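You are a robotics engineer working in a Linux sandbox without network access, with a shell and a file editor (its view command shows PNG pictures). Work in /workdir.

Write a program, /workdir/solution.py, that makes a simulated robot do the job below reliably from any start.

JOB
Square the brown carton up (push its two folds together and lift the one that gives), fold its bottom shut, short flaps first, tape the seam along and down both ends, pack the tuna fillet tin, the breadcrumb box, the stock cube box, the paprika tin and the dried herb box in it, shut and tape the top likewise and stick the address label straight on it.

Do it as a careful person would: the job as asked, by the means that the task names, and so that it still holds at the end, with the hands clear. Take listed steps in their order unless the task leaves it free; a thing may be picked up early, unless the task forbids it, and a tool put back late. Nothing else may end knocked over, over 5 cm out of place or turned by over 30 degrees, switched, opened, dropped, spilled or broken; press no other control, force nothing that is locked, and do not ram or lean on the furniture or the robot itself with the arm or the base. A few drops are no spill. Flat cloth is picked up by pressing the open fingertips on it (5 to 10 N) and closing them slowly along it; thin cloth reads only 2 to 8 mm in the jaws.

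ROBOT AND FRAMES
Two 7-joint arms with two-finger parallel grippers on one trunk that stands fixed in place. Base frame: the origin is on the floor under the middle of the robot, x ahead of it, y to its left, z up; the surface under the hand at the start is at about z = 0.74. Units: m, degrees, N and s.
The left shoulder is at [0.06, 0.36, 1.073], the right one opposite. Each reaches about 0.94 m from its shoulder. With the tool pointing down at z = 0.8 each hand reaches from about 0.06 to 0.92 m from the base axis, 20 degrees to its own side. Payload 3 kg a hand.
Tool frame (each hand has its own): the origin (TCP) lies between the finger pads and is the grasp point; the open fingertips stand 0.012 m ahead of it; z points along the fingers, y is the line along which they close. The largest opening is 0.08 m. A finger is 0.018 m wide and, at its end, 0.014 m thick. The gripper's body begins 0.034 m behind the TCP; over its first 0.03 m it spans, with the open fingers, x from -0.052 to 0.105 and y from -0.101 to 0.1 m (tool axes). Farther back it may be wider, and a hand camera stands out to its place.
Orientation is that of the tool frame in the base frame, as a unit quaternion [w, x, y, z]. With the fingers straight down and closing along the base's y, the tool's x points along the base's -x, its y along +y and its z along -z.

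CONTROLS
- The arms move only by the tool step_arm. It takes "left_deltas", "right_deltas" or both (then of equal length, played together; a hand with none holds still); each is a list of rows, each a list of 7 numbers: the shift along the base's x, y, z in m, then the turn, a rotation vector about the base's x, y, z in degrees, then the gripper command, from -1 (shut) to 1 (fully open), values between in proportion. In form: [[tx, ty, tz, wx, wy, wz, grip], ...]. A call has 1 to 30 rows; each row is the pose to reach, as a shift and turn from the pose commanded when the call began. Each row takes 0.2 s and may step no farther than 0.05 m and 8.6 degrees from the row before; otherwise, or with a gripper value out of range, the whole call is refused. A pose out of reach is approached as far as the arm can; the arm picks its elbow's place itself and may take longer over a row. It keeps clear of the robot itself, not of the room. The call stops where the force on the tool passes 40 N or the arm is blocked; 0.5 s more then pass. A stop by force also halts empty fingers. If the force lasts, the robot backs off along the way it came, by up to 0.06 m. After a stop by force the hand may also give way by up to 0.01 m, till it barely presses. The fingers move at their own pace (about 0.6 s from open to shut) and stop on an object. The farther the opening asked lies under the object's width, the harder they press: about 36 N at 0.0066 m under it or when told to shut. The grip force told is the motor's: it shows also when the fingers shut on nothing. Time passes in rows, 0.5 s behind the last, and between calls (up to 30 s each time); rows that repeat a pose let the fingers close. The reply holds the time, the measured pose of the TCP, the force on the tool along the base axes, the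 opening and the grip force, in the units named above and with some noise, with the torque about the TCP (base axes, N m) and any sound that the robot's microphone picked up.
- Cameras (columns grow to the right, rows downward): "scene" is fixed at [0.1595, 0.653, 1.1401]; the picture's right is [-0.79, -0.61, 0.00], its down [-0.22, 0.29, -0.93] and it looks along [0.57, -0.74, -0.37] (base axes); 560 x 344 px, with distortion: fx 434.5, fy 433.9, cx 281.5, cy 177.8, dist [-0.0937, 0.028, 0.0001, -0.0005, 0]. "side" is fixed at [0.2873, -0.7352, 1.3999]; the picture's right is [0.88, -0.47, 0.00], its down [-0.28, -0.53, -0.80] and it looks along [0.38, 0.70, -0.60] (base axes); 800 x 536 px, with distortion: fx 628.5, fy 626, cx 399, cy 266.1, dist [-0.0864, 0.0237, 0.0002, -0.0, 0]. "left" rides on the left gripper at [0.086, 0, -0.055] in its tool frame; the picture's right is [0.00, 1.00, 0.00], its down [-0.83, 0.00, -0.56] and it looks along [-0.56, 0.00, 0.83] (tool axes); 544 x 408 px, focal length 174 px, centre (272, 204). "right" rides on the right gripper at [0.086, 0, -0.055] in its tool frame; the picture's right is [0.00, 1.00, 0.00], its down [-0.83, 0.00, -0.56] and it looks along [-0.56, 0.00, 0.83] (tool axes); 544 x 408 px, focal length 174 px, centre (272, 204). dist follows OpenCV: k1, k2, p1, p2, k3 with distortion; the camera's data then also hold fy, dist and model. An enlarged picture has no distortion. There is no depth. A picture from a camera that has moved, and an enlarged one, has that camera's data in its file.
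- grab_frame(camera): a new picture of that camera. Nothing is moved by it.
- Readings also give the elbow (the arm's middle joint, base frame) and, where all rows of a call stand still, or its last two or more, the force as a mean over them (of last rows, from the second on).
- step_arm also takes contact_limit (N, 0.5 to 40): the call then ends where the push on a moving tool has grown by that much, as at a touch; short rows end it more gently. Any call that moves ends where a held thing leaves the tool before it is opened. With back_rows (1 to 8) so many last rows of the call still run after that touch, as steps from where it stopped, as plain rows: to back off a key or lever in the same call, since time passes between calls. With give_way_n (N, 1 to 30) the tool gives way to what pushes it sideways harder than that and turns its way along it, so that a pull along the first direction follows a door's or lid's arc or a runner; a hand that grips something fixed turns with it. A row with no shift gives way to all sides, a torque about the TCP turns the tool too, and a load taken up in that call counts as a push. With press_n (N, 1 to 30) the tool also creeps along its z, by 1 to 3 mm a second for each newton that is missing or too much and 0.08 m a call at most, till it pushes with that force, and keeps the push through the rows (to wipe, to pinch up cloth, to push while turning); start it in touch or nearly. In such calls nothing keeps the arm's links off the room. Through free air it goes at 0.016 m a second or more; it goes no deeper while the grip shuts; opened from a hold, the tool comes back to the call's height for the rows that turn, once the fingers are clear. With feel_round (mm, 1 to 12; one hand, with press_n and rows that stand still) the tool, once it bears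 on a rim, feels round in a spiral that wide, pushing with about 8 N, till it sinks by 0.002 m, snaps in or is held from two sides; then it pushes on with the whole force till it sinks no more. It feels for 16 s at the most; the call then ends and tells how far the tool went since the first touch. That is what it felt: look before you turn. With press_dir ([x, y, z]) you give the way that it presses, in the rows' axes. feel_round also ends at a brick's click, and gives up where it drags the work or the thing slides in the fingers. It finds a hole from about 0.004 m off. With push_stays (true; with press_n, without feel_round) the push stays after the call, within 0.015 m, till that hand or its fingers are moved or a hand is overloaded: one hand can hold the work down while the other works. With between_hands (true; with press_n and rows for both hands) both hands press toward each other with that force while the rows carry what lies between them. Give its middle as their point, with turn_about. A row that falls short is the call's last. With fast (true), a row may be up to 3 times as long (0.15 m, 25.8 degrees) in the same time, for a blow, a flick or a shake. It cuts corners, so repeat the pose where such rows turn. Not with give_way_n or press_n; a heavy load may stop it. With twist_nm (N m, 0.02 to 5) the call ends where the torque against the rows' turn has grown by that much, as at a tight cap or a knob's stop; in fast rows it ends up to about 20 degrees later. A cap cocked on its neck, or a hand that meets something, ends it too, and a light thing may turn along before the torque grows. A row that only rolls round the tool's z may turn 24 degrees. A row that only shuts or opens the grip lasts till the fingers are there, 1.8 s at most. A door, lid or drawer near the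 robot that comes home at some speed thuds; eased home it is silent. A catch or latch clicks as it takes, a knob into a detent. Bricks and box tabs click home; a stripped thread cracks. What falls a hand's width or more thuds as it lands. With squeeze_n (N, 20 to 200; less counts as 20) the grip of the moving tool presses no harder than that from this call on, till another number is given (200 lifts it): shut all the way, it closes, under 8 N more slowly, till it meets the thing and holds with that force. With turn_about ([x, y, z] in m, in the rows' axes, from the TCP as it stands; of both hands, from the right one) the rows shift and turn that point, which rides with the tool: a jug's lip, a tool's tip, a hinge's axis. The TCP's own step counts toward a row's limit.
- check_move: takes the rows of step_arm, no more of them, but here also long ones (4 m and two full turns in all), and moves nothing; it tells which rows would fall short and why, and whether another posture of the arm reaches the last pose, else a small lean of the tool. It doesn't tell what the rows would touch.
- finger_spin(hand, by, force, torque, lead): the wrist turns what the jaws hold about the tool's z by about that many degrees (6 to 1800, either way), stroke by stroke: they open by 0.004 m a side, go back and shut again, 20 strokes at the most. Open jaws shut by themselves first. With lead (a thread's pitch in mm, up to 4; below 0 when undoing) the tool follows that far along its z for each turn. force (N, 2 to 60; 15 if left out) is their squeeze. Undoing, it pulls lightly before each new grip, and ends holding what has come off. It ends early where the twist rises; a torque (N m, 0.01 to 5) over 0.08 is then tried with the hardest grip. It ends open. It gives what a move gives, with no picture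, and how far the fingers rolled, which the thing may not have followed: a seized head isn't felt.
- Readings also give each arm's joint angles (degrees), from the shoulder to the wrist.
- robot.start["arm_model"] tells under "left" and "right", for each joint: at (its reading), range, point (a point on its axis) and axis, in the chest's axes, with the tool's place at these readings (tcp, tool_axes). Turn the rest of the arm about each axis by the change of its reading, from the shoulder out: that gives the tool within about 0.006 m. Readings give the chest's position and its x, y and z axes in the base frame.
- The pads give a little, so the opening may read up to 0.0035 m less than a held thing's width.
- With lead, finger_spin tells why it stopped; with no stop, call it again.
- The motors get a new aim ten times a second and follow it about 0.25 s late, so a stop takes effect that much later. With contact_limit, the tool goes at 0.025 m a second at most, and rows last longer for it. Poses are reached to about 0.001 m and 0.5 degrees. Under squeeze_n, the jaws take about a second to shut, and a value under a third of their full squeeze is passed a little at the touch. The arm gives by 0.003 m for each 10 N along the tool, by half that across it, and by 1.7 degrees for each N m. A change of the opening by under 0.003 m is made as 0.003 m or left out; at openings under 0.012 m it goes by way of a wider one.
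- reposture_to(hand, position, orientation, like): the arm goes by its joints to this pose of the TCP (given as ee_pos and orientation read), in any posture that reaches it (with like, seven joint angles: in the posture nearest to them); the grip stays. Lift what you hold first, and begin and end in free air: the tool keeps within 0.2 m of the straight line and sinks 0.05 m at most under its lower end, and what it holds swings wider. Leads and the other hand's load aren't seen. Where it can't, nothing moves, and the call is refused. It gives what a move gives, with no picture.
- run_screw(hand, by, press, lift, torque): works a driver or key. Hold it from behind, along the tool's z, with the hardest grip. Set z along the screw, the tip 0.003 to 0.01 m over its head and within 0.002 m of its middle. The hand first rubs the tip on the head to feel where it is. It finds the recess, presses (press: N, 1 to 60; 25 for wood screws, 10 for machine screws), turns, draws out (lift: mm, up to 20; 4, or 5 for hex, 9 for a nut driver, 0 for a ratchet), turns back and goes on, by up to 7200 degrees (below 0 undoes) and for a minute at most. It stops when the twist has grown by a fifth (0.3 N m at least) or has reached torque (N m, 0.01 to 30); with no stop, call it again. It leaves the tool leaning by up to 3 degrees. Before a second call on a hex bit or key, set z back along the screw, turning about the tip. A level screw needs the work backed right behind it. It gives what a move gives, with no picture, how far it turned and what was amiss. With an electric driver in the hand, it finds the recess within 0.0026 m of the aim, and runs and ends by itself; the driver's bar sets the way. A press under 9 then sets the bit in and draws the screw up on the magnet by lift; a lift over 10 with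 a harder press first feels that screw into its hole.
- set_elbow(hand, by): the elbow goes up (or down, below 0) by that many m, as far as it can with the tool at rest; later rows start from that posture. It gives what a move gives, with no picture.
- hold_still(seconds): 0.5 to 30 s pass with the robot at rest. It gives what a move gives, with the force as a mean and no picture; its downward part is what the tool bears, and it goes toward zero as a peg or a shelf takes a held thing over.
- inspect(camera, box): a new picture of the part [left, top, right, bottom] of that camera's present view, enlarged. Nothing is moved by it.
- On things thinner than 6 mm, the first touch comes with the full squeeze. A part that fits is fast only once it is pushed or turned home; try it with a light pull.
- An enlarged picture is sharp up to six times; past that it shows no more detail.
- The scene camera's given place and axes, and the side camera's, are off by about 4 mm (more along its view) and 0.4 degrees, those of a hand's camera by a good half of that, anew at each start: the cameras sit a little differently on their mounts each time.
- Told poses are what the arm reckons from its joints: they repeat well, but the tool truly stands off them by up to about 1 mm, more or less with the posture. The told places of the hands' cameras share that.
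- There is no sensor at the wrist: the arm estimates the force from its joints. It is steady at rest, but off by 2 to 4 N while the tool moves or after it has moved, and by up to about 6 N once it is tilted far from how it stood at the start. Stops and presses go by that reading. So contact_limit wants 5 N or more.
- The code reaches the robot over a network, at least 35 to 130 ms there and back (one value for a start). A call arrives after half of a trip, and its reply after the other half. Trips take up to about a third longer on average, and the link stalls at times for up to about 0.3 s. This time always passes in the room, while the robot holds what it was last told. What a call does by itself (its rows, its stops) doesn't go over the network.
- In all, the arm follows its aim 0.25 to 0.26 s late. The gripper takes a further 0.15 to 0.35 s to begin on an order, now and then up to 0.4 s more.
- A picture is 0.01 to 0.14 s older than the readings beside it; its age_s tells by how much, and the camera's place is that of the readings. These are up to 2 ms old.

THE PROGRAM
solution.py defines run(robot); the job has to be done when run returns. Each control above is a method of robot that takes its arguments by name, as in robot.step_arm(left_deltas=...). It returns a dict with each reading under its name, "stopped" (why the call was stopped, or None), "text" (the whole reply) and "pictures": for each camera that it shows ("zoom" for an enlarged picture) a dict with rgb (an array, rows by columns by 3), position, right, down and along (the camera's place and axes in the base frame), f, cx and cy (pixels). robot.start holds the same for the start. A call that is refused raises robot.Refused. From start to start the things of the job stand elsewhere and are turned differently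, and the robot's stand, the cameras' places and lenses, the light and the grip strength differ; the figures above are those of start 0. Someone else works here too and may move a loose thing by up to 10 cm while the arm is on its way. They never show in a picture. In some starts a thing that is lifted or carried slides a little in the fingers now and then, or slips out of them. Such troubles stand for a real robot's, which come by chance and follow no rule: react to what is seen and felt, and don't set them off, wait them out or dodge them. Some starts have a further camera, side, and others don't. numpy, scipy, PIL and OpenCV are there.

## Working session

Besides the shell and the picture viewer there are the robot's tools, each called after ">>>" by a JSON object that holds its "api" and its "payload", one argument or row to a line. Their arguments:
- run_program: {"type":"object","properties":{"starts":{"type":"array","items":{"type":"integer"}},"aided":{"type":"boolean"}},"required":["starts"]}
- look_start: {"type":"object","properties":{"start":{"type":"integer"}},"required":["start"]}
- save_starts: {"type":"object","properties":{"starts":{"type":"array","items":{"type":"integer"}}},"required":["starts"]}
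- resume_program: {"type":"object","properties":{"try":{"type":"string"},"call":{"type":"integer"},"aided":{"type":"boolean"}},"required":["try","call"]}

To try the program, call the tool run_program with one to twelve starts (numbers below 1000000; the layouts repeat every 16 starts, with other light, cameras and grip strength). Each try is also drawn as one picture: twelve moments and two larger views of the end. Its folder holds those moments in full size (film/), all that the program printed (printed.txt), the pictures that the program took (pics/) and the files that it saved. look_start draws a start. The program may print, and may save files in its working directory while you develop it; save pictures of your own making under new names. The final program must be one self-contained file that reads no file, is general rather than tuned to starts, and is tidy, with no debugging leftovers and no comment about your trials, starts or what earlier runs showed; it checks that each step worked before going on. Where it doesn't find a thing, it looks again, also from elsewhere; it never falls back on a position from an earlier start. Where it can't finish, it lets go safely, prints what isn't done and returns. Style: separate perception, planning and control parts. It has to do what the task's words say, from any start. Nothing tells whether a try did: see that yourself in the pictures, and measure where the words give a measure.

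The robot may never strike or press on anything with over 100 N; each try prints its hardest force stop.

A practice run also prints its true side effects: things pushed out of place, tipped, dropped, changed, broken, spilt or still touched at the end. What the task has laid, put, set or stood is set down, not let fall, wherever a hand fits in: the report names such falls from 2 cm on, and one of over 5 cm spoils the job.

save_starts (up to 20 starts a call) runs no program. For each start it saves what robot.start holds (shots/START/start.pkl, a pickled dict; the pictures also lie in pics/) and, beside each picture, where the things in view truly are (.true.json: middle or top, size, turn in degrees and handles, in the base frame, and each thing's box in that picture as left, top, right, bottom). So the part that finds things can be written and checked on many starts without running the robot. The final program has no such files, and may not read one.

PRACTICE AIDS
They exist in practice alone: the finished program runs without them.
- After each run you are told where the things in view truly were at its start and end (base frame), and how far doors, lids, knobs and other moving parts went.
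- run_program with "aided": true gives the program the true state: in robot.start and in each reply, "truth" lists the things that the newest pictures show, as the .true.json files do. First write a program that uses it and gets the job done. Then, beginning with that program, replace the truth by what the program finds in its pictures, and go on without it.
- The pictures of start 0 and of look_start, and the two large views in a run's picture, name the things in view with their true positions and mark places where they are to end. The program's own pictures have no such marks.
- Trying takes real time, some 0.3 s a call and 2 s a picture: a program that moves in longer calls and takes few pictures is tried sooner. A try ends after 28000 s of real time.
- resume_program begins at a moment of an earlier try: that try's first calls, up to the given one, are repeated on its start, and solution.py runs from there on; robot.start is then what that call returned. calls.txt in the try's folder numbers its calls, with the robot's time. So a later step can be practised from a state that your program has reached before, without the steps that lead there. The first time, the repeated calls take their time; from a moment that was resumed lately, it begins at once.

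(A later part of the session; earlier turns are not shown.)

>>> {"api": "run_program", "payload": {
  "starts": [7,0,8,14],
  "aided": true
}}

```text
start 7: the program ran to its end; ended at 446 s after 212 calls; force stops 0; side effects: none; picture: runs/081_start7/film.png
truly, at the start (base frame, m): brown carton middle [0.701, -0.222, 0.744], turned -92.0 degrees; tuna fillet tin middle [0.568, 0.157, 0.753], turned -89.0 degrees; brown carton inside top [0.661, -0.22, 0.82], turned -92.0 degrees; breadcrumb box middle [0.674, 0.133, 0.756], turned -71.0 degrees; stock cube box middle [0.582, 0.056, 0.752], turned -86.0 degrees; paprika tin middle [0.662, 0.029, 0.755], turned -92.0 degrees; dried herb box middle [0.76, -0.009, 0.753], turned -92.0 degrees; address label middle [0.853, 0.043, 0.815], turned -111.0 degrees; brown carton back bottom flap middle [0.612, -0.368, 0.753], turned to 0.0 degrees (shut 90.0, open 0.0); brown carton right bottom flap middle [0.614, -0.404, 0.746], turned to -0.0 degrees (shut 90.0, open 0.0); brown carton front bottom flap middle [0.617, -0.219, 0.744], turned to 0.0 degrees (shut 90.0, open 0.0); brown carton back wall middle [0.695, -0.371, 0.753], turned to 178.0 degrees (shut 90.0, open 0.0); slim hot pepper tuna can middle [0.605, 0.263, 0.768], turned -65.0 degrees; brown carton right wall middle [0.694, -0.407, 0.746], turned to 2.0 degrees (shut 90.0, open 0.0); brown carton left bottom flap middle [0.622, -0.184, 0.75], turned to 0.0 degrees (shut 90.0, open 0.0); slim sweet corn tuna can middle [0.688, 0.263, 0.768], turned -65.0 degrees
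truly, at the end (base frame, m): brown carton middle [0.629, -0.389, 0.863], turned -2.0 degrees; tuna fillet tin middle [0.568, 0.157, 0.753], turned -89.0 degrees; brown carton inside top [0.631, -0.312, 0.903], turned -2.0 degrees; breadcrumb box middle [0.674, 0.133, 0.756], turned -71.0 degrees; stock cube box middle [0.582, 0.056, 0.752], turned -86.0 degrees; paprika tin middle [0.662, 0.029, 0.755], turned -92.0 degrees; dried herb box middle [0.76, -0.009, 0.753], turned -92.0 degrees; address label middle [0.853, 0.043, 0.815], turned -111.0 degrees; brown carton front bottom flap middle [0.63, -0.351, 0.909], turned to 90.2 degrees (shut 90.0, open 0.0); stepped side middle [0.735, 0.51, 0.835], turned 0.0 degrees; stepped side middle [0.735, 0.465, 0.835], turned 0.0 degrees; red tape gun middle [0.774, -0.66, 0.769], turned 5.0 degrees; brown carton right bottom flap middle [0.704, -0.315, 0.905], turned to 89.9 degrees (shut 90.0, open 0.0); brown carton left bottom flap middle [0.557, -0.309, 0.905], turned to 89.9 degrees (shut 90.0, open 0.0); header sign middle [0.735, 0.42, 0.778], turned -180.0 degrees; red plug middle [0.576, -0.775, 0.746], turned -90.0 degrees
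truly, parts that move: brown carton back bottom flap turns from 90 (shut) to 0 (open) degrees: 0 at the start, -88.6 to 90.3 on the way, 90.3 at the end; brown carton right bottom flap turns from 90 (shut) to 0 (open) degrees: -0 at the start, -0 to 118.9 on the way, 89.9 at the end; brown carton front bottom flap turns from 90 (shut) to 0 (open) degrees: 0 at the start, -87.7 to 90.3 on the way, 90.2 at the end; brown carton back wall turns from 90 (shut) to 0 (open) degrees: 178 at the start, 45 to 178 on the way, 89.3 at the end; brown carton right wall turns from 90 (shut) to 0 (open) degrees: 2 at the start, 2 to 135 on the way, 90.7 at the end; brown carton left bottom flap turns from 90 (shut) to 0 (open) degrees: 0 at the start, 0 to 120.5 on the way, 89.9 at the end; brown carton left wall turns from 90 (shut) to 0 (open) degrees: 2 at the start, 2 to 90.8 on the way, 90.7 at the end; brown carton right top flap turns from 90 (shut) to 0 (open) degrees: -0 at the start, -0 to -0 on the way, -0 at the end
[42] !! drop in stand_up 4 at [ 0.639 -0.36   1.038]
[45] Could not stand the carton on end: the held thing left the tool.
[125] !! drop in lay_tape 1 at [ 0.613 -0.539  1.111]
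[127] Trying again: the held thing left the tool.
[194] !! drop in put_gun_down 5 at [ 0.738 -0.653  0.827]
[212] FINISHED 212

start 0: the program ran to its end; ended at 433 s after 196 calls; force stops 1, the hardest at 40 N; side effects: none; picture: runs/081_start0/film.png
truly, at the start (base frame, m): brown carton middle [0.739, -0.123, 0.744], turned -105.0 degrees; tuna fillet tin middle [0.571, 0.208, 0.753], turned 135.0 degrees; brown carton inside top [0.701, -0.113, 0.82], turned -105.0 degrees; breadcrumb box middle [0.733, 0.211, 0.756], turned 93.0 degrees; stock cube box middle [0.557, 0.097, 0.752], turned -92.0 degrees; paprika tin middle [0.637, 0.083, 0.755], turned -93.0 degrees; dried herb box middle [0.75, 0.07, 0.753], turned -89.0 degrees; address label middle [0.843, 0.168, 0.815], turned -107.0 degrees; brown carton back bottom flap middle [0.621, -0.247, 0.753], turned to 0.0 degrees (shut 90.0, open 0.0); brown carton right bottom flap middle [0.616, -0.282, 0.746], turned to -0.0 degrees (shut 90.0, open 0.0); brown carton front bottom flap middle [0.658, -0.102, 0.744], turned to 0.0 degrees (shut 90.0, open 0.0); slim hot pepper tuna can middle [0.605, 0.363, 0.768], turned -65.0 degrees; brown carton left bottom flap middle [0.671, -0.069, 0.75], turned to 0.0 degrees (shut 90.0, open 0.0); brown carton back wall middle [0.702, -0.268, 0.753], turned to 178.0 degrees (shut 90.0, open 0.0); brown carton right wall middle [0.693, -0.302, 0.746], turned to 2.0 degrees (shut 90.0, open 0.0); slim sweet corn tuna can middle [0.605, 0.445, 0.768], turned -125.0 degrees
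truly, at the end (base frame, m): brown carton middle [0.636, -0.299, 0.863], turned 1.0 degrees; tuna fillet tin middle [0.571, 0.208, 0.753], turned 135.0 degrees; brown carton inside top [0.636, -0.223, 0.903], turned 1.0 degrees; breadcrumb box middle [0.733, 0.211, 0.756], turned 93.0 degrees; stock cube box middle [0.557, 0.097, 0.752], turned -92.0 degrees; paprika tin middle [0.637, 0.083, 0.755], turned -93.0 degrees; dried herb box middle [0.75, 0.07, 0.753], turned -89.0 degrees; address label middle [0.843, 0.168, 0.815], turned -107.0 degrees; stepped side middle [0.735, 0.61, 0.835], turned 0.0 degrees; stepped side middle [0.735, 0.565, 0.835], turned 0.0 degrees; header sign middle [0.735, 0.52, 0.778], turned -180.0 degrees; red plug middle [0.576, -0.675, 0.746], turned -90.0 degrees; video lamp middle [0.815, -0.735, 0.842], turned -90.0 degrees; panel rest middle [0.735, 0.565, 0.75], turned -90.0 degrees; red lead middle [0.678, -0.745, 0.743]; slim sweet corn tuna can middle [0.605, 0.445, 0.768], turned -125.0 degrees
truly, parts that move: brown carton back bottom flap turns from 90 (shut) to 0 (open) degrees: 0 at the start, -89.4 to 90.3 on the way, 52.4 at the end; brown carton right bottom flap turns from 90 (shut) to 0 (open) degrees: -0 at the start, -0 to 120.3 on the way, 87.1 at the end; brown carton front bottom flap turns from 90 (shut) to 0 (open) degrees: 0 at the start, -87.3 to 90.3 on the way, 52.4 at the end; brown carton left bottom flap turns from 90 (shut) to 0 (open) degrees: 0 at the start, 0 to 120.4 on the way, 87.1 at the end; brown carton back wall turns from 90 (shut) to 0 (open) degrees: 178 at the start, 46.2 to 178 on the way, 90.1 at the end; brown carton right wall turns from 90 (shut) to 0 (open) degrees: 2 at the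 start, 2 to 133.8 on the way, 89.9 at the end; brown carton right top flap turns from 90 (shut) to 0 (open) degrees: -0 at the start, -0 to 0.2 on the way, 0.2 at the end; brown carton back top flap turns from 90 (shut) to 0 (open) degrees: 0 at the start, -1.2 to 3.7 on the way, 0 at the end
[36] !! drop in stand_up 4 at [ 0.694 -0.279  1.033]
[39] Could not stand the carton on end: the held thing left the tool.
[116] !! drop in lay_tape 1 at [ 0.6   -0.434  1.12 ]
[117] Trying again: stopped in row 3 (left hand): the force on the tool passed its limit at 40 N (the readings are from after the stop); the commanded pose is now the measured one.
[151] Trying again: the tape does not take.
[165] Could not shut and tape the bottom: the tape gun is not to be seen.
[180] Could not shut and tape the bottom: the tape gun is not to be seen.
[194] Could not shut and tape the bottom: the tape gun is not to be seen.

start 8: the program ran to its end; ended at 441 s after 211 calls; force stops 0; side effects: none; picture: runs/081_start8/film.png
truly, at the start (base frame, m): brown carton middle [0.636, -0.11, 0.744], turned -80.0 degrees; tuna fillet tin middle [0.563, 0.253, 0.753], turned -81.0 degrees; brown carton inside top [0.597, -0.117, 0.82], turned -80.0 degrees; breadcrumb box middle [0.673, 0.251, 0.756], turned 54.0 degrees; stock cube box middle [0.57, 0.125, 0.752], turned -85.0 degrees; paprika tin middle [0.658, 0.085, 0.755], turned -112.0 degrees; dried herb box middle [0.812, 0.249, 0.753], turned 90.0 degrees; address label middle [0.833, 0.127, 0.815], turned -109.0 degrees; brown carton front bottom flap middle [0.553, -0.124, 0.744], turned to 0.0 degrees (shut 90.0, open 0.0); brown carton left bottom flap middle [0.551, -0.089, 0.75], turned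 to 0.0 degrees (shut 90.0, open 0.0); brown carton back bottom flap middle [0.578, -0.272, 0.753], turned to 0.0 degrees (shut 90.0, open 0.0); brown carton left wall middle [0.63, -0.076, 0.75], turned to 2.0 degrees (shut 90.0, open 0.0); brown carton back wall middle [0.661, -0.258, 0.753], turned to 178.0 degrees (shut 90.0, open 0.0); brown carton right bottom flap middle [0.588, -0.306, 0.746], turned to -0.0 degrees (shut 90.0, open 0.0); slim hot pepper tuna can middle [0.605, 0.363, 0.768], turned -65.0 degrees; slim sweet corn tuna can middle [0.688, 0.363, 0.768], turned -65.0 degrees
truly, at the end (base frame, m): brown carton middle [0.634, -0.125, 0.863], turned -178.0 degrees; tuna fillet tin middle [0.563, 0.253, 0.753], turned -81.0 degrees; brown carton inside top [0.636, -0.202, 0.903], turned -178.0 degrees; breadcrumb box middle [0.673, 0.251, 0.756], turned 54.0 degrees; stock cube box middle [0.57, 0.125, 0.752], turned -85.0 degrees; paprika tin middle [0.658, 0.085, 0.755], turned -112.0 degrees; dried herb box middle [0.812, 0.249, 0.753], turned 90.0 degrees; address label middle [0.833, 0.127, 0.815], turned -109.0 degrees; stepped side middle [0.735, 0.61, 0.835], turned 0.0 degrees; stepped side middle [0.735, 0.565, 0.835], turned 0.0 degrees; header sign middle [0.735, 0.52, 0.778], turned -180.0 degrees; red plug middle [0.576, -0.675, 0.746], turned -90.0 degrees; video lamp middle [0.815, -0.735, 0.842], turned -90.0 degrees; panel rest middle [0.735, 0.565, 0.75], turned -90.0 degrees; slim sweet corn tuna can middle [0.605, 0.445, 0.768], turned -125.0 degrees; slim sweet pepper tuna can middle [0.688, 0.445, 0.768], turned -45.0 degrees
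truly, parts that move: brown carton front bottom flap turns from 90 (shut) to 0 (open) degrees: 0 at the start, -89.2 to 90.3 on the way, 90.3 at the end; brown carton left bottom flap turns from 90 (shut) to 0 (open) degrees: 0 at the start, 0 to 118.8 on the way, 90 at the end; brown carton back bottom flap turns from 90 (shut) to 0 (open) degrees: 0 at the start, -86.6 to 90.3 on the way, 90 at the end; brown carton left wall turns from 90 (shut) to 0 (open) degrees: 2 at the start, 2 to 91.1 on the way, 91 at the end; brown carton back wall turns from 90 (shut) to 0 (open) degrees: 178 at the start, 45 to 178 on the way, 89 at the end; brown carton right bottom flap turns from 90 (shut) to 0 (open) degrees: -0 at the start, -0 to 120.8 on the way, 90 at the end; brown carton right wall turns from 90 (shut) to 0 (open) degrees: 2 at the start, 2 to 135 on the way, 91 at the end; brown carton back top flap turns from 90 (shut) to 0 (open) degrees: 0 at the start, -0.4 to 5.5 on the way, 0.3 at the end
[37] !! drop in stand_up 5 at [ 0.656 -0.275  0.997]
[40] Could not stand the carton on end: the held thing left the tool.
[118] !! drop in lay_tape 2 at [ 0.767 -0.266  1.119]
[120] Trying again: the held thing left the tool.
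[211] FINISHED 211

start 14: the program ran to its end; ended at 183 s after 79 calls; force stops 0; side effects: none; picture: runs/081_start14/film.png
truly, at the start (base frame, m): brown carton middle [0.692, -0.336, 0.744], turned -90.0 degrees; tuna fillet tin middle [0.591, 0.018, 0.753], turned -126.0 degrees; brown carton inside top [0.652, -0.336, 0.82], turned -90.0 degrees; breadcrumb box middle [0.708, 0.046, 0.756], turned -103.0 degrees; stock cube box middle [0.546, -0.128, 0.752], turned -86.0 degrees; paprika tin middle [0.61, -0.102, 0.755], turned 83.0 degrees; dried herb box middle [0.75, -0.07, 0.753], turned -74.0 degrees; address label middle [0.838, -0.078, 0.815], turned -103.0 degrees; brown carton back bottom flap middle [0.609, -0.486, 0.753], turned to 0.0 degrees (shut 90.0, open 0.0); brown carton right bottom flap middle [0.613, -0.521, 0.746], turned to -0.0 degrees (shut 90.0, open 0.0); brown carton front bottom flap middle [0.608, -0.336, 0.744], turned to 0.0 degrees (shut 90.0, open 0.0); brown carton left bottom flap middle [0.612, -0.301, 0.75], turned to 0.0 degrees (shut 90.0, open 0.0); brown carton back wall middle [0.692, -0.486, 0.753], turned to 178.0 degrees (shut 90.0, open 0.0); brown carton right wall middle [0.693, -0.521, 0.746], turned to 2.0 degrees (shut 90.0, open 0.0); brown carton left wall middle [0.692, -0.301, 0.75], turned to 2.0 degrees (shut 90.0, open 0.0); stepped side middle [0.735, 0.41, 0.835], turned 0.0 degrees
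truly, at the end (base frame, m): brown carton middle [0.301, -0.288, 0.149], turned -89.0 degrees; tuna fillet tin middle [0.591, 0.018, 0.753], turned -126.0 degrees; brown carton inside top [0.341, -0.288, 0.072], turned -89.0 degrees; breadcrumb box middle [0.708, 0.046, 0.756], turned -103.0 degrees; stock cube box middle [0.546, -0.128, 0.752], turned -86.0 degrees; paprika tin middle [0.61, -0.102, 0.755], turned 83.0 degrees; dried herb box middle [0.75, -0.07, 0.753], turned -74.0 degrees; address label middle [0.838, -0.078, 0.815], turned -103.0 degrees; red tape gun middle [0.705, -0.736, 0.769], turned 0.0 degrees; stepped side middle [0.735, 0.41, 0.835], turned 0.0 degrees; stepped side middle [0.735, 0.365, 0.835], turned 0.0 degrees; red plug middle [0.576, -0.875, 0.746], turned -90.0 degrees; panel rest middle [0.735, 0.365, 0.75], turned -90.0 degrees; header sign middle [0.735, 0.32, 0.778], turned -180.0 degrees
truly, parts that move: brown carton back bottom flap turns from 90 (shut) to 0 (open) degrees: 0 at the start, -12.5 to 0 on the way, -1.2 at the end; brown carton right bottom flap turns from 90 (shut) to 0 (open) degrees: -0 at the start, -0 to -0 on the way, -0 at the end; brown carton front bottom flap turns from 90 (shut) to 0 (open) degrees: 0 at the start, 0 to 0.1 on the way, 0.1 at the end; brown carton left bottom flap turns from 90 (shut) to 0 (open) degrees: 0 at the start, 0 to 0 on the way, 0 at the end; brown carton back wall turns from 90 (shut) to 0 (open) degrees: 178 at the start, 45 to 178 on the way, 105.2 at the end; brown carton right wall turns from 90 (shut) to 0 (open) degrees: 2 at the start, 2 to 135 on the way, 74.8 at the end; brown carton left wall turns from 90 (shut) to 0 (open) degrees: 2 at the start, 2 to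 87.7 on the way, 74.8 at the end; brown carton back top flap turns from 90 (shut) to 0 (open) degrees: 0 at the start, 0 to 0 on the way, 0 at the end
[48] !! drop in stand_up 4 at [ 0.564 -0.431  1.012]
[51] Could not stand the carton on end: the held thing left the tool.
[65] Could not stand the carton on end: the carton is not to be seen as it should be.
[77] Could not stand the carton on end: the carton is not to be seen as it should be.
```

```bash
cd /workdir && ls && wc -l src/*.py && cat src/e_job.py
```

```text
build.py
dev
mont.py
pics
runs
shots
solution.py
src
src_bak_074
src_bak_078
src_bak_080
start0
v
  210 src/a_geometry.py
  473 src/b_perception.py
  453 src/c_planning.py
  169 src/d_control.py
  604 src/e_job.py
 1909 total


# =============================================================================
# The job
# =============================================================================

class Job:
    """The steps of the job. Each begins with a look, so that it can be tried again."""

    def __init__(self, robot):
        self.arms = Arms(robot)
        self.eyes = Eyes(self.arms)
        self.mat = self.carton = self.views = self.label = self.clutter = None
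        self.gun = self.gun_home = self.seat = self.hanging = None
        self.goods = dict.fromkeys(GOODS)       # those still to be packed, as last seen
        self.taped = False                      # whether the upper flaps are

    def steps(self):
        return [("look the bench over", self.survey),
                ("square the carton up", self.square_up),
                ("stand the carton on end", self.stand_up),
                ("fold the bottom's short flaps", self.fold_short_flaps),
                ("shut and tape the bottom", self.seal),
                ("turn the carton over", self.turn_over),
                ("spread the top's long flaps", self.open_top),
                *((f"pack the {name}", partial(self.pack, name)) for name in GOODS),
                ("fold the top's short flaps", self.fold_short_flaps),
                ("shut and tape the top", self.seal),
                ("lay the label on the carton", self.lay_label),
                ("press the label down", self.press_label)]

    # ---- looking --------------------------------------------------------------------------------

    def survey(self):
        for y in (-0.3, -0.5, -0.15):
            self.arms.travel({"left": above("left", 0.6, y + 0.45), "right": above("right", 0.6, y)})
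            views = [self.eyes.wide(hand) for hand in HANDS]
            self.mat = find_mat(views[1])
            if self.mat is not None:
                break
        expect(self.mat is not None, "the mat is not to be seen")
        self.arms.travel({hand: beside(hand, work_spot(self.mat)) for hand in HANDS})
        views += [self.eyes.zoom(hand, mat_box(self.mat).corners(), 0.025) for hand in HANDS]
        self.eyes.mounts, self.mat = calibrate_mounts(views, HANDS * 2, self.mat)
        self.clutter = Clutter(self.mat)
        self.look_for_gun()
        expect(self.look_at_goods("label"), "the label is not to be seen")

    def search(self, hand, places, reach, find):
        """Look at the bench round each place in turn, until the thing is found."""
        for x, y in places:
            self.arms.travel({hand: above(hand, min(x - 0.04, 0.68), y)})
            found = find(self.eyes.zoom(hand, Box(np.array([x, y, TABLE + 0.04]), 0, (*reach, 0.08)).corners()))
            if found is not None:
                return found
        return None

    def look_for_gun(self):
        places = [(0.7, self.mat[1] - offset) for offset in (0.33, 0.22, 0.42, 0.1)]
        gun = self.search("right", places, (0.42, 0.3), find_gun)
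        expect(gun, "the tape gun is not to be seen")
        self.gun = gun

    def look_at_goods(self, wanted):
        """Note where the goods, the label and the clutter are; gives the wanted thing, if it shows from anywhere."""
        def note(view):
            found = {name: find_good(view, name, name == wanted) for name in self.goods}
            self.goods.update({name: box for name, box in found.items() if box})
            found["label"] = find_label(view, LABEL_HEIGHT)
            self.label = found["label"] or self.label
            if self.label:
                carton = carton_boxes(self.carton) if self.carton and not self.carton.lying else []
                self.clutter.update(view, [*filter(None, self.goods.values()), *label_boxes(self.label), mat_box(self.mat), *carton])
            return found[wanted]

        places = [(x, self.mat[1] + offset) for x, offset in ((0.73, 0.35), (0.66, 0.28), (0.73, 0.48), (0.6, 0.45))]
        return self.search("left", places, (0.44, 0.44), note)

    def obstacles(self, but=None):
        goods = [box for name, box in self.goods.items() if box and name != but]
        return [self.clutter, *gun_boxes(self.gun), *label_boxes(self.label), *goods]

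    def locate(self, guess, unsure=(), hands=HANDS, skew_spread=3, others=()):
        """Find the carton, which has about this shape or one of the others, from beside it."""
        for margin, aside in ((0.06 if others else 0.008, 0), (0.1, 0), (0.1, -0.06)):
            self.arms.move_both({hand: beside(hand, guess.centre + X * aside) for hand in hands})
            self.views = [self.eyes.zoom(hand, carton_strokes(guess)[:, 0], margin) for hand in hands]
            carton, support = max((find_carton(self.views, shape, self.mat, unsure, skew_spread) for shape in (guess, *others)),
                                  key=lambda found: found[1])
            if support > 0.55 and np.linalg.norm(carton.centre - guess.centre) < margin + 0.03:
                break
        if "left" in hands:
            self.arms.shift("left", Y * 0.1)
        expect(support > 0.55, "the carton is not to be seen as it should be")
        self.carton = carton
        return carton

    def locate_flat(self):
        for x, margin in ((0.62, 0.045), (0.56, 0.12), (0.68, 0.12)):
            self.arms.travel({"right": above("right", x, self.mat[1])})
            views = [self.eyes.zoom("right", mat_box(self.mat).corners(), margin)]
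            guess = place_carton(views, Carton(*self.mat[:2], -90, FLAT_SKEW, lying=True), self.mat, 60)
            self.carton, support = fit_carton(views, guess, 0.1, 0.1)
            if support > 0.5:
                return self.carton
        raise Stalled("the flat carton is not to be seen")

    # ---- squaring up ----------------------------------------------------------------------------

    def square_up(self):
        if self.carton and self.carton.skew > 62:
            return
        goal = plan_squaring(self.mat, self.obstacles())
        merit = partial(squaring_merit, mat=self.mat, obstacles=self.obstacles())
        for slides in range(6):
            flat = self.locate_flat()
            near = np.linalg.norm(flat.centre - goal.centre) < 0.015 and abs(flat.yaw - goal.yaw) < 2.5 + 0.5 * slides
            if near and merit(flat) > merit(goal) - 0.003 * (1 + slides):
                break
            self.slide_flat(flat, goal)
        else:
            raise Stalled("the flat carton does not slide into place")
        arms, path = self.arms, Squaring(flat)
        apart = path.both(FLAT_SKEW, -0.013)
        arms.travel({hand: shifted(pose, Z * 0.012) for hand, pose in apart.items()})
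        arms.move_both(apart, path.both(FLAT_SKEW, 0.016), step=0.004, rest=2)
        arms.move_both(*(path.both(angle, 0.016) for angle in (4, 6, 8, 10, 13, 16, 20)), step=0.003)
        expect(-arms.force("left") @ flat.along > 12, "the fold does not rise")
        arms.move_both(*(path.both(angle, np.interp(angle, (66, 72), (0.004, 0.002)), np.interp(angle, (66, 84), (0, 0.005)))
                         for angle in range(24, 85, 6)), step=0.01, rest=1)
        arms.shift("left", Z * 0.003 - flat.along * 0.012, Z * 0.1 - flat.along * 0.05)
        arms.travel({"left": beside("left", flat.centre + Y * 0.1)})
        # Card springs back, so the folds are bent well past square.
        arms.move("right", *(path.right(angle, 0, np.interp(angle, (100, 125), (0.005, 0.007)))
                             for angle in (*range(90, 130, 6), 134)), step=0.015, rest=1)
        arms.move("right", *(path.right(angle, 0, np.interp(angle, (100, 125), (-0.003, 0.005)))
                             for angle in range(128, 73, -6)), step=0.015, rest=1)
        arms.shift("right", flat.along * 0.03 + Z * 0.05, flat.along * 0.03 + Z * 0.15)
        expect(self.locate(path.result(76), skew_spread=8).skew > 62, "the carton does not stay open")

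    def slide_flat(self, flat, goal):
        arms = self.arms
        arms.travel({"right": Pose(at_height(flat.centre, MAT + 0.028), down(flat.yaw + 90), OPEN)})
        arms.move("right", Pose(), press_n=6, rest=8)
        arms.move("right", *sliding(flat, goal, self.mat, arms.aim["right"].point[2]), press_n=6, step=0.01, turn=2)
        arms.shift("right", Z * 0.1)

    def stand_up(self):
        """Take the carton by a flap and stand it on the work spot."""
        arms, carton = self.arms, self.carton
        goal = Carton(*work_spot(self.mat)[:2], 6, carton.skew, on_flaps=True)
        if np.linalg.norm(carton.centre - goal.centre) < 0.025 and abs(carton.yaw - goal.yaw) < 10:
            return
        grasp = pinch(carton, upper_hinge(carton), 60) if carton.lying else standing(carton)
        back = -grasp.frame[:, 2]
        under = np.cross(grasp.frame[:, 2], carton.along) * carton.lying
        arms.travel({"left": beside("left", goal.centre + Y * 0.15),
                     "right": shifted(grasp, back * 0.08 + Z * 0.06)._replace(opening=OPEN)})
        arms.move("right", shifted(grasp, under * 0.015 + back * 0.05), shifted(grasp, under * 0.015))
        arms.move("right", shifted(grasp, under * 0.01)._replace(opening=0.03), grasp._replace(opening=SHUT), step=0.003, rest=3)
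        try:
            expect(arms.pose("right").opening > 0.0015, "the fingers miss the flap")
            arms.move("right", *(standing_up(carton) if carton.lying else [shifted(grasp, Z * 0.04)]))
            arms.move("right", shifted(standing(goal), Z * 0.025), rest=1)
            arms.move("right", shifted(standing(goal), -Z * 0.008), step=0.004, contact_limit=8)
        finally:
            arms.grip("right", 0.04)
        arms.shift("right", Z * 0.07)
        arms.park("right")
        self.locate(goal)

    # ---- flaps ----------------------------------------------------------------------------------

    def spread_long_flaps(self, angle):
        """Bend both long flaps outward, so that a hand has room between them."""
        def fingers(angle, radius, gap=0.0):
            return {hand: spreading(self.carton, hand, angle, radius, gap) for hand in HANDS}

        inside = fingers(0, 0.058, 0.012)
        self.arms.move_both({hand: shifted(pose, Z * 0.055) for hand, pose in inside.items()}, inside)
        self.arms.move_both(*(fingers(bend, np.interp(bend, (60, 70), (0.058, 0.05))) for bend in (*range(0, angle, 10), angle)),
                            step=0.008, rest=1)
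        sprung = 0.55 * (angle - 8)
        self.arms.move_both(*(fingers(bend, 0.055) for bend in np.arange(angle - 10, sprung - 20, -10)), step=0.015)
        self.arms.move_both({hand: shifted(self.arms.aim[hand], Z * 0.08 + Y * SIDE[hand] * 0.02) for hand in HANDS})
        self.locate(self.carton.with_folds(left=-sprung, right=-sprung), HANDS)

    def open_top(self):
        self.spread_long_flaps(165)
        expect(max(self.carton.fold(hand) for hand in HANDS) < -70, "the long flaps do not stay spread")

    def fold_short_flaps(self):
        self.locate(self.carton, WALLS)
        if max(self.carton.fold(hand) for hand in HANDS) > -25:
            self.spread_long_flaps(80)
        for name in ("near", "far"):
            carton, start = self.carton, self.carton.fold(name)
            if start > 48:
                continue
            tips = [folding_short(carton, name, angle)
                    for angle in (start, *(a for a in (5, 10, 15, 22, *range(30, 101, 10)) if a > start + 2))]
            self.arms.move("right", shifted(tips[0], Z * 0.04), shifted(tips[0], Z * 0.008), rest=2)
            self.arms.move("right", *tips, step=0.006)
            self.arms.move("right", *(folding_short(carton, name, angle) for angle in (110, 120, 125)),
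                           step=0.005, rest=1, contact_limit=18)
            self.arms.move("right", *(folding_short(carton, name, angle) for angle in range(110, 49, -10)), step=0.012)
            self.arms.shift("right", Z * 0.09)
            self.locate(replace(carton.with_folds(**{name: 62}), skew=max(carton.skew, 86)), [name])
            expect(self.carton.fold(name) > 48, f"the {name} flap does not stay folded")

    def fold_long_flap(self, hand, offset=0.0):
        carton, start = self.carton, self.carton.fold(hand)
        outward = carton.wall(hand)[1]
        behind = folding_long(carton, hand, start - 21, offset)
        self.arms.move(hand, shifted(behind, Z * 0.12 + outward * 0.06), shifted(behind, outward * 0.05), behind)
        self.arms.move(hand, *(folding_long(carton, hand, angle, offset) for angle in np.arange(90, start - 15, -10)[::-1]),
                       step=0.009, rest=1)

    def shut_long_flaps(self):
        """Fold the long flaps over the short ones; the left hand ends holding both down at the near end."""
        arms, carton = self.arms, self.carton
        if carton.fold("right") < 0:
            hold = holding_short(carton)
            arms.move("right", shifted(hold, Z * 0.1), shifted(hold, Z * 0.045))
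            arms.move("right", hold, step=0.008, rest=1)
            self.fold_long_flap("left")
            arms.shift("right", Z * 0.12, Z * 0.12 - carton.across * 0.15)
        else:
            self.fold_long_flap("left")
        self.fold_long_flap("right", 0.05)
        arms.move("right", folding_long(carton, "right", 96, 0.05), step=0.004)
        arms.move("left", on_lid(carton, -0.04, 0.027, 0.002), on_lid(carton, -0.06, 0.02, 0.002, 20),
                  on_lid(carton, -0.07, 0, 0.002, 45), step=0.01, turn=4)
        arms.move("left", on_lid(carton, -0.07, 0, -0.006, 45), step=0.004, rest=1)
        arms.shift("right", Z * 0.05 - carton.across * 0.05, Z * 0.1 - carton.across * 0.16)

    # ---- taping ---------------------------------------------------------------------------------

    def seal(self):
        self.return_gun()
        if min(self.carton.fold(hand) for hand in HANDS) < 65 or not self.looks_taped():
            self.shut_long_flaps()
            any(self.use_gun() for _ in range(3))
            self.arms.shift("left", (Z + Y) * 0.05, Z * 0.12 + Y * 0.12)
            self.return_gun()
            expect(self.looks_taped(), "the tape does not cover the seam and both ends")
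        self.taped = True

    def use_gun(self):
        """Tape the flaps that the left hand holds down; tells whether the gun got to the end."""
        self.locate(replace(self.carton, flaps=(90,) * 4), hands=["right"])
        self.take_gun()
        try:
            self.lay_tape()
            return True
        except Stalled as trouble:
            print(f"Trying again: {trouble}.")
            return False
        finally:
            self.put_gun_down()

    def looks_taped(self):
        carton = self.locate(replace(self.carton, flaps=(90,) * 4))
        taped = seam_is_taped(self.views, carton)
< truncated lines 286-342 >
...e("right").opening > 0.016:
            place = seated(rest, self.look_at_seat() or Seat(0, 0, 0))._replace(opening=SHUT)
            with suppress(Stalled):
                arms.move("right", shifted(place, Z * 0.2), shifted(place, Z * 0.02), step=GENTLE)
                arms.move("right", shifted(place, -Z * 0.001), step=0.004, contact_limit=12)
        arms.grip("right", rest.opening)
        arms.travel({"right": Pose(at_height(arms.aim["right"].point, CRUISE), rest.frame)})

    def roll(self, *places, step=0.005):
        """Take the roller through these places; tells whether tape came off the roll."""
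        self.arms.move("right", *(seated(rolling(self.carton, *place), self.seat) for place in places), step=step, turn=4)
        expect("thud" not in self.arms.heard, "the tape gun has slipped")
        return "rip" in self.arms.heard

    def start_strip(self, place, inward, depth):
        """Ease the roller against the card until it lays tape or bears down firmly; gives the place to roll on from."""
        for travelled in np.arange(0, depth, 0.002):
            if self.roll(np.add(place, np.multiply(inward, travelled))):
                return np.add(place, np.multiply(inward, travelled + 0.001))
            if (self.arms.force("right") - self.hanging)[2] > 10:
                return np.add(place, np.multiply(inward, travelled - 0.001))
        raise Stalled("the tape does not take")

    def roll_along_top(self, place, until, lean):
        """Roll toward the robot, bearing down more wherever the roll falls silent."""
        silent, count = 0.0, int((place[0] - until) / 0.012) + 1
        stride = np.array([until - place[0], 0, lean - place[2]]) / count
        for _ in range(count):
            place = place + stride
            silent = 0.0 if self.roll(place, step=0.007) else silent - stride[0]
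            if silent > 0.03:
                place, silent = self.start_strip(place, (0, -1, 0), 0.008), 0.0
        return place

    def lay_tape(self):
        """Up the far wall, along the seam, down the near wall, and cut."""
        arms, carton = self.arms, self.carton
        ready = rolling(carton, END + 0.022, 0.03, 5)
        arms.move("right", Pose(gun_swing(carton)), Pose(frame=ready.frame), shifted(ready, -carton.across * 0.03), step=GENTLE)
        self.check_seat()
        self.roll((END + 0.022, 0.03, 5), (END + 0.022, -0.04, 5), step=GENTLE)
        along, _, _ = self.start_strip((END + 0.014, -0.04, 5), (-1, 0, 0), 0.022)
        self.roll((along, -0.04, 5), (along, -0.027, 5))
        if not self.roll((along, -0.009, 5)):
            along, _, _ = self.start_strip((along - 0.001, -0.009, 5), (-1, 0, 0), 0.008)
        self.roll((along, -0.007, 5), (along + 0.009, -0.002, 5))
        self.check_seat()
        self.roll((along + 0.006, 0.013, 10), (END, 0.017, 15), (END - 0.012, 0.017, 25))
        place = self.start_strip((END - 0.012, 0.015, 25), (0, -1, 0), 0.022)
        place = self.roll_along_top(place, 0.02, 25)
        side = on_lid(carton, 0.02, 0.055, 0.004)
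        arms.shift("left", Z * 0.02, Z * 0.05 + carton.across * 0.1)
        arms.move("left", shifted(side, Z * 0.03 + carton.across * 0.06), side)
        arms.move("left", Pose(), press_n=14, press_dir=[0, 0, -1], push_stays=True, rest=8)
        place = self.roll_along_top(place, -0.04, 50)
        _, height, _ = self.roll_along_top(place, 0.004 - END, 50)
        self.roll((0.004 - END, height + 0.009, 50), (-END - 0.02, height + 0.009, 50),
                  (-END - 0.029, 0.004, 50), (-END - 0.029, -0.018, 50))
        along, _, _ = self.start_strip((-END - 0.021, -0.018, 50), (1, 0, 0), 0.024)
        if not self.roll((along, -0.012, 50), (along, -0.043, 50)):
            along, _, _ = self.start_strip((along + 0.001, -0.043, 50), (1, 0, 0), 0.008)
        for lean in range(46, 25, -4):
            self.roll((along, -0.043, lean))
            if "snap" in arms.heard:
                break
        self.roll((along - 0.035, -0.043, lean), step=0.01)

    # ---- turning over ---------------------------------------------------------------------------

    def turn_over(self):
        carton, spot = self.carton, work_spot(self.mat)
        if not carton.on_flaps:
            return
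        on_end = spot + X * 0.01 + Z * (END - BOARD / 2)
        self.turn_quarter(carton.centre - carton.along * 0.03, carton.yaw, -50, on_end + Z * 0.03)
        upright = Carton(*spot[:2], 0, 180 - carton.skew)
        self.turn_quarter(on_end + [-0.024, 0, 0.04], 0, -80, upright.centre + [0.04, 0, 0.0255])
        self.carton, self.taped = upright, False
        self.locate(upright, WALLS)

    def turn_quarter(self, start, yaw, roll, goal):
        """Clamp the long walls at one point, tip the carton away from the robot, and set that point down at the goal."""
        def raised(poses, height):
            return {hand: shifted(pose, Z * height) for hand, pose in poses.items()}

        arms, squeeze, lift = self.arms, -0.004, MAT + 0.195
        arms.move_both(raised(clamping(start, yaw, roll, 0.045), 0.08), clamping(start, yaw, roll, 0.016))
        arms.move_both(clamping(start, yaw, roll, squeeze), step=0.005, rest=1)
        expect((arms.force("left") - arms.force("right"))[1] > 6, "the hands do not meet the carton")
        arms.move_both(*(clamping(at_height(start + (goal - start) * share, lift), yaw * (1 - share), roll + 90 * share, squeeze)
                         for share in np.linspace(0, 1, 7)), clamping(goal + Z * 0.01, 0, roll + 90, squeeze), step=0.02, turn=5)
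        arms.move_both(clamping(goal, 0, roll + 90, squeeze), clamping(goal, 0, roll + 90, 0.012), step=0.004)
        arms.move_both(raised(clamping(goal, 0, roll + 90, 0.047), 0.08))

    # ---- packing --------------------------------------------------------------------------------

    def pack(self, name):
        spot, tried = work_spot(self.mat), []
        for _ in range(10):
            kind, plan = self.approach(name, tried)
            if plan and kind == "drag":
                self.drag(plan)
            elif plan:
                self.transfer(plan, kind == "pack")
                if kind == "pack" and self.shows_inside(name, plan.hand):
                    break
            elif self.shows_inside(name, "right"):
                break
            else:
                self.shove(spot[1] - 0.1 if self.carton.y > spot[1] - 0.05 else spot[1])
                tried.clear()
        else:
            raise Stalled("it does not get into the carton")
        if abs(self.carton.y - spot[1]) > 0.03:
            self.shove(spot[1])
        del self.goods[name]

    def approach(self, name, tried):
        """Hover over a thing with a move for it that has not been tried; gives its kind and poses, if there is one."""
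        look_round = True
        for _ in range(6):
            if look_round:
                self.arms.park("right")
                if not self.look_at_goods(name):
                    break
            box = self.goods[name]
            kind, plan = plan_packing(name, box, self.carton, self.obstacles(but=name) + carton_boxes(self.carton), tried)
            if plan is None:
                break
            try:
                seen = self.look_closely(name, plan)
            except Stalled:
                seen = None
            shift = np.linalg.norm(seen.centre - box.centre) if seen else 1.0
            if shift < 0.006 and seen.size == box.size:
                tried.append(plan)
                seen = replace(seen, yaw=box.yaw + wrap(seen.yaw - box.yaw, 180))
                return kind, plan._replace(grasp=carried(plan.grasp, box, seen))
            if seen is None:
                tried.append(plan)
            self.goods[name], look_round = seen or box, shift > 0.025
        return None, None

    def look_closely(self, name, plan):
        box = self.goods[name]
        self.arms.park(OTHER[plan.hand])
        self.arms.travel({plan.hand: shifted(plan.grasp, -plan.grasp.frame[:, 2] * 0.11)}, CARRY + 0.06)
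        return find_good(self.eyes.zoom(plan.hand, replace(box, size=tuple(np.add(box.size, (0.05, 0.05, 0)))).corners()), name, True)

    def shows_inside(self, name, hand):
        self.arms.park(OTHER[hand])
        frame = self.arms.aim[hand].frame if self.arms.aim[hand].frame[2, 2] < -0.99 else down()
        self.arms.travel({hand: within_reach(hand, peering(self.carton, frame))}, CARRY + 0.04)
        return lies_in(self.eyes.zoom(hand, self.carton.panels()[::3, 0], 0.04), self.carton, name)

    def shove(self, y):
        """Slide the open carton aside, to get at what lies under its flap, or back."""
        arms, path = self.arms, shoving(self.carton, y)
        arms.park("left")
        arms.travel({"right": shifted(path[0], Z * 0.045)})
        expect(not arms.move("right", path[0], step=0.004, contact_limit=10), "the hand does not fit between the flaps")
        arms.move("right", *path[1:], step=0.008)
        arms.shift("right", Z * 0.12)
        self.locate(replace(self.carton, y=y, yaw=0))

    def drag(self, plan):
        arms, (_, hand, press, release) = self.arms, plan
        arms.move(hand, shifted(press, -press.frame[:, 2] * 0.03), shifted(press, Z * 0.004))
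        arms.move(hand, Pose(), press_n=5, press_dir=[0, 0, -1], rest=6)
        arms.move(hand, Pose(at_height(release.point, arms.aim[hand].point[2])), press_n=5, press_dir=[0, 0, -1], step=0.008)
        arms.shift(hand, Z * 0.01, Z * 0.01 - press.frame[:, 2] * 0.1)

    def transfer(self, plan, inside):
        """Pick a thing up and set it down, or back where it was if the way is barred."""
        arms, (_, hand, grasp, release) = self.arms, plan
        try:
            self.pick(hand, grasp)
            self.put(hand, release, inside)
        except Stalled as trouble:
            print(f"Trying again: {trouble}.")
            if arms.aim[hand].opening == SHUT and arms.pose(hand).opening > 0.018:
                self.put(hand, grasp, False)
                self.locate(self.carton, WALLS)
            arms.back_off(hand)

    def pick(self, hand, grasp):
        arms, back = self.arms, -grasp.frame[:, 2]
        arms.move(hand, shifted(grasp, back * 0.025))
        expect(not arms.move(hand, grasp, step=0.004, contact_limit=10), "the fingers land on something")
        expect(arms.grip(hand, SHUT) > 0.018, "the fingers shut on nothing")
        arms.move(hand, Pose(grasp.point + Z * 0.01), Pose(grasp.point + Z * 0.01 + back * 0.07), step=GENTLE)

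    def put(self, hand, release, inside):
        arms = self.arms
        over = Pose(at_height(release.point, max(CARRY, release.point[2] + 0.03)), release.frame)
        arms.travel({hand: shifted(over, self.carton.across * 0.16) if inside else over}, CARRY)
        arms.move(hand, over, Pose(at_height(over.point, 0.88) if inside else release.point + Z * 0.015))
        arms.move(hand, Pose(release.point), step=0.005, contact_limit=10)
        expect(not inside or arms.pose(hand).point[2] < self.carton.lid[2], "the hand does not fit between the flaps")
        arms.grip(hand, release.opening - 0.004)
        arms.move(hand, Pose(release.point - release.frame[:, 2] * 0.11))

    # ---- label ----------------------------------------------------------------------------------

    def lay_label(self):
        if self.label is None and self.label_on_lid():
            return
        arms, carton = self.arms, self.carton
        arms.park("right")
        expect(self.look_at_goods("label"), "the label is not to be seen")
        grasp, ahead, path = label_grasp(self.label), heading(self.label.yaw), laying_label(carton)
        arms.travel({"left": shifted(grasp, Z * 0.06 - ahead * 0.08)})
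        arms.move("left", shifted(grasp, -ahead * 0.04))
        arms.move("left", grasp, step=0.008, rest=1)
        arms.grip("left", SHUT)
        self.label = None
        arms.shift("left", Z * 0.01 - ahead * 0.02, Z * 0.04 - ahead * 0.05, Z * 0.1 - ahead * 0.1, step=0.006)
        arms.travel({"left": shifted(path[0], Z * 0.04 - carton.along * 0.018)}, carton.lid[2] + 0.15)
        arms.move("left", *path, step=0.005)
        arms.grip("left", 0.012)
        arms.shift("left", -carton.along * 0.03, step=0.003)
        arms.shift("left", Z * 0.05 - carton.along * 0.06, step=0.01)
        expect(self.label_on_lid(), "the label does not lie on the carton")

    def label_on_lid(self):
        self.arms.park("left")
        for back in (0, 0.05):
            self.arms.travel({"right": above("right", self.carton.x - back, self.carton.y)})
            label = find_label(self.eyes.zoom("right", carton_strokes(self.carton)[:, 0]), self.carton.lid[2])
            if label:
                return label
        return None

    def press_label(self):
        """Dab the label down along its length; a wipe would drag the carton."""
        arms, carton = self.arms, self.carton
        for along in (0.04, 0, -0.04):
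            dab = Pose(label_place(carton) + carton.along * along + Z * TIP, down(carton.yaw), 0.03)
            arms.travel({"right": shifted(dab, Z * 0.01)}, carton.lid[2] + 0.03)
            arms.move("right", shifted(dab, -Z * 0.003), step=0.004, rest=1)
        label = self.label_on_lid()
        expect(label and abs(label.yaw - carton.yaw) < 6, "the label does not lie straight on the carton")

    # ---- when a step stalls ---------------------------------------------------------------------

    def attempt(self, title, step):
        """Try a step up to three times; tells whether it was done."""
        for tries in range(3):
            try:
                if tries:
                    self.take_stock()
                step()
                return True
            except Stalled as trouble:
                print(f"Could not {title}: {trouble}.")
                self.let_go()
        return False

    def let_go(self):
        for move, hand in product((self.arms.back_off, self.arms.park), HANDS):
            with suppress(Stalled):
                move(hand)

    def take_stock(self):
        """See how the carton was left."""
        known = self.carton
        if known and known.lying:
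            upended = [Carton(*work_spot(self.mat)[:2], yaw, 75, on_flaps=True) for yaw in (-75, 0)]
            self.locate(known, skew_spread=8, others=[*upended, *(replace(known, skew=skew) for skew in range(15, 80, 15))])
        elif known and self.taped:
            self.locate(known, others=[Carton(*work_spot(self.mat)[:2], 0)] if known.on_flaps else [])
        elif known:
            self.locate(known, WALLS, others=[replace(known, flaps=(62, 30, 62, 30))])


def run(robot):
    job = Job(robot)
    steps = job.steps()
    for index, (title, step) in enumerate(steps):
        if not job.attempt(title, step):
            print("Not done: " + "; ".join(title for title, _ in steps[index:]) + ".")
            return
    job.let_go()
    print("The carton is packed, taped and labelled.")
```

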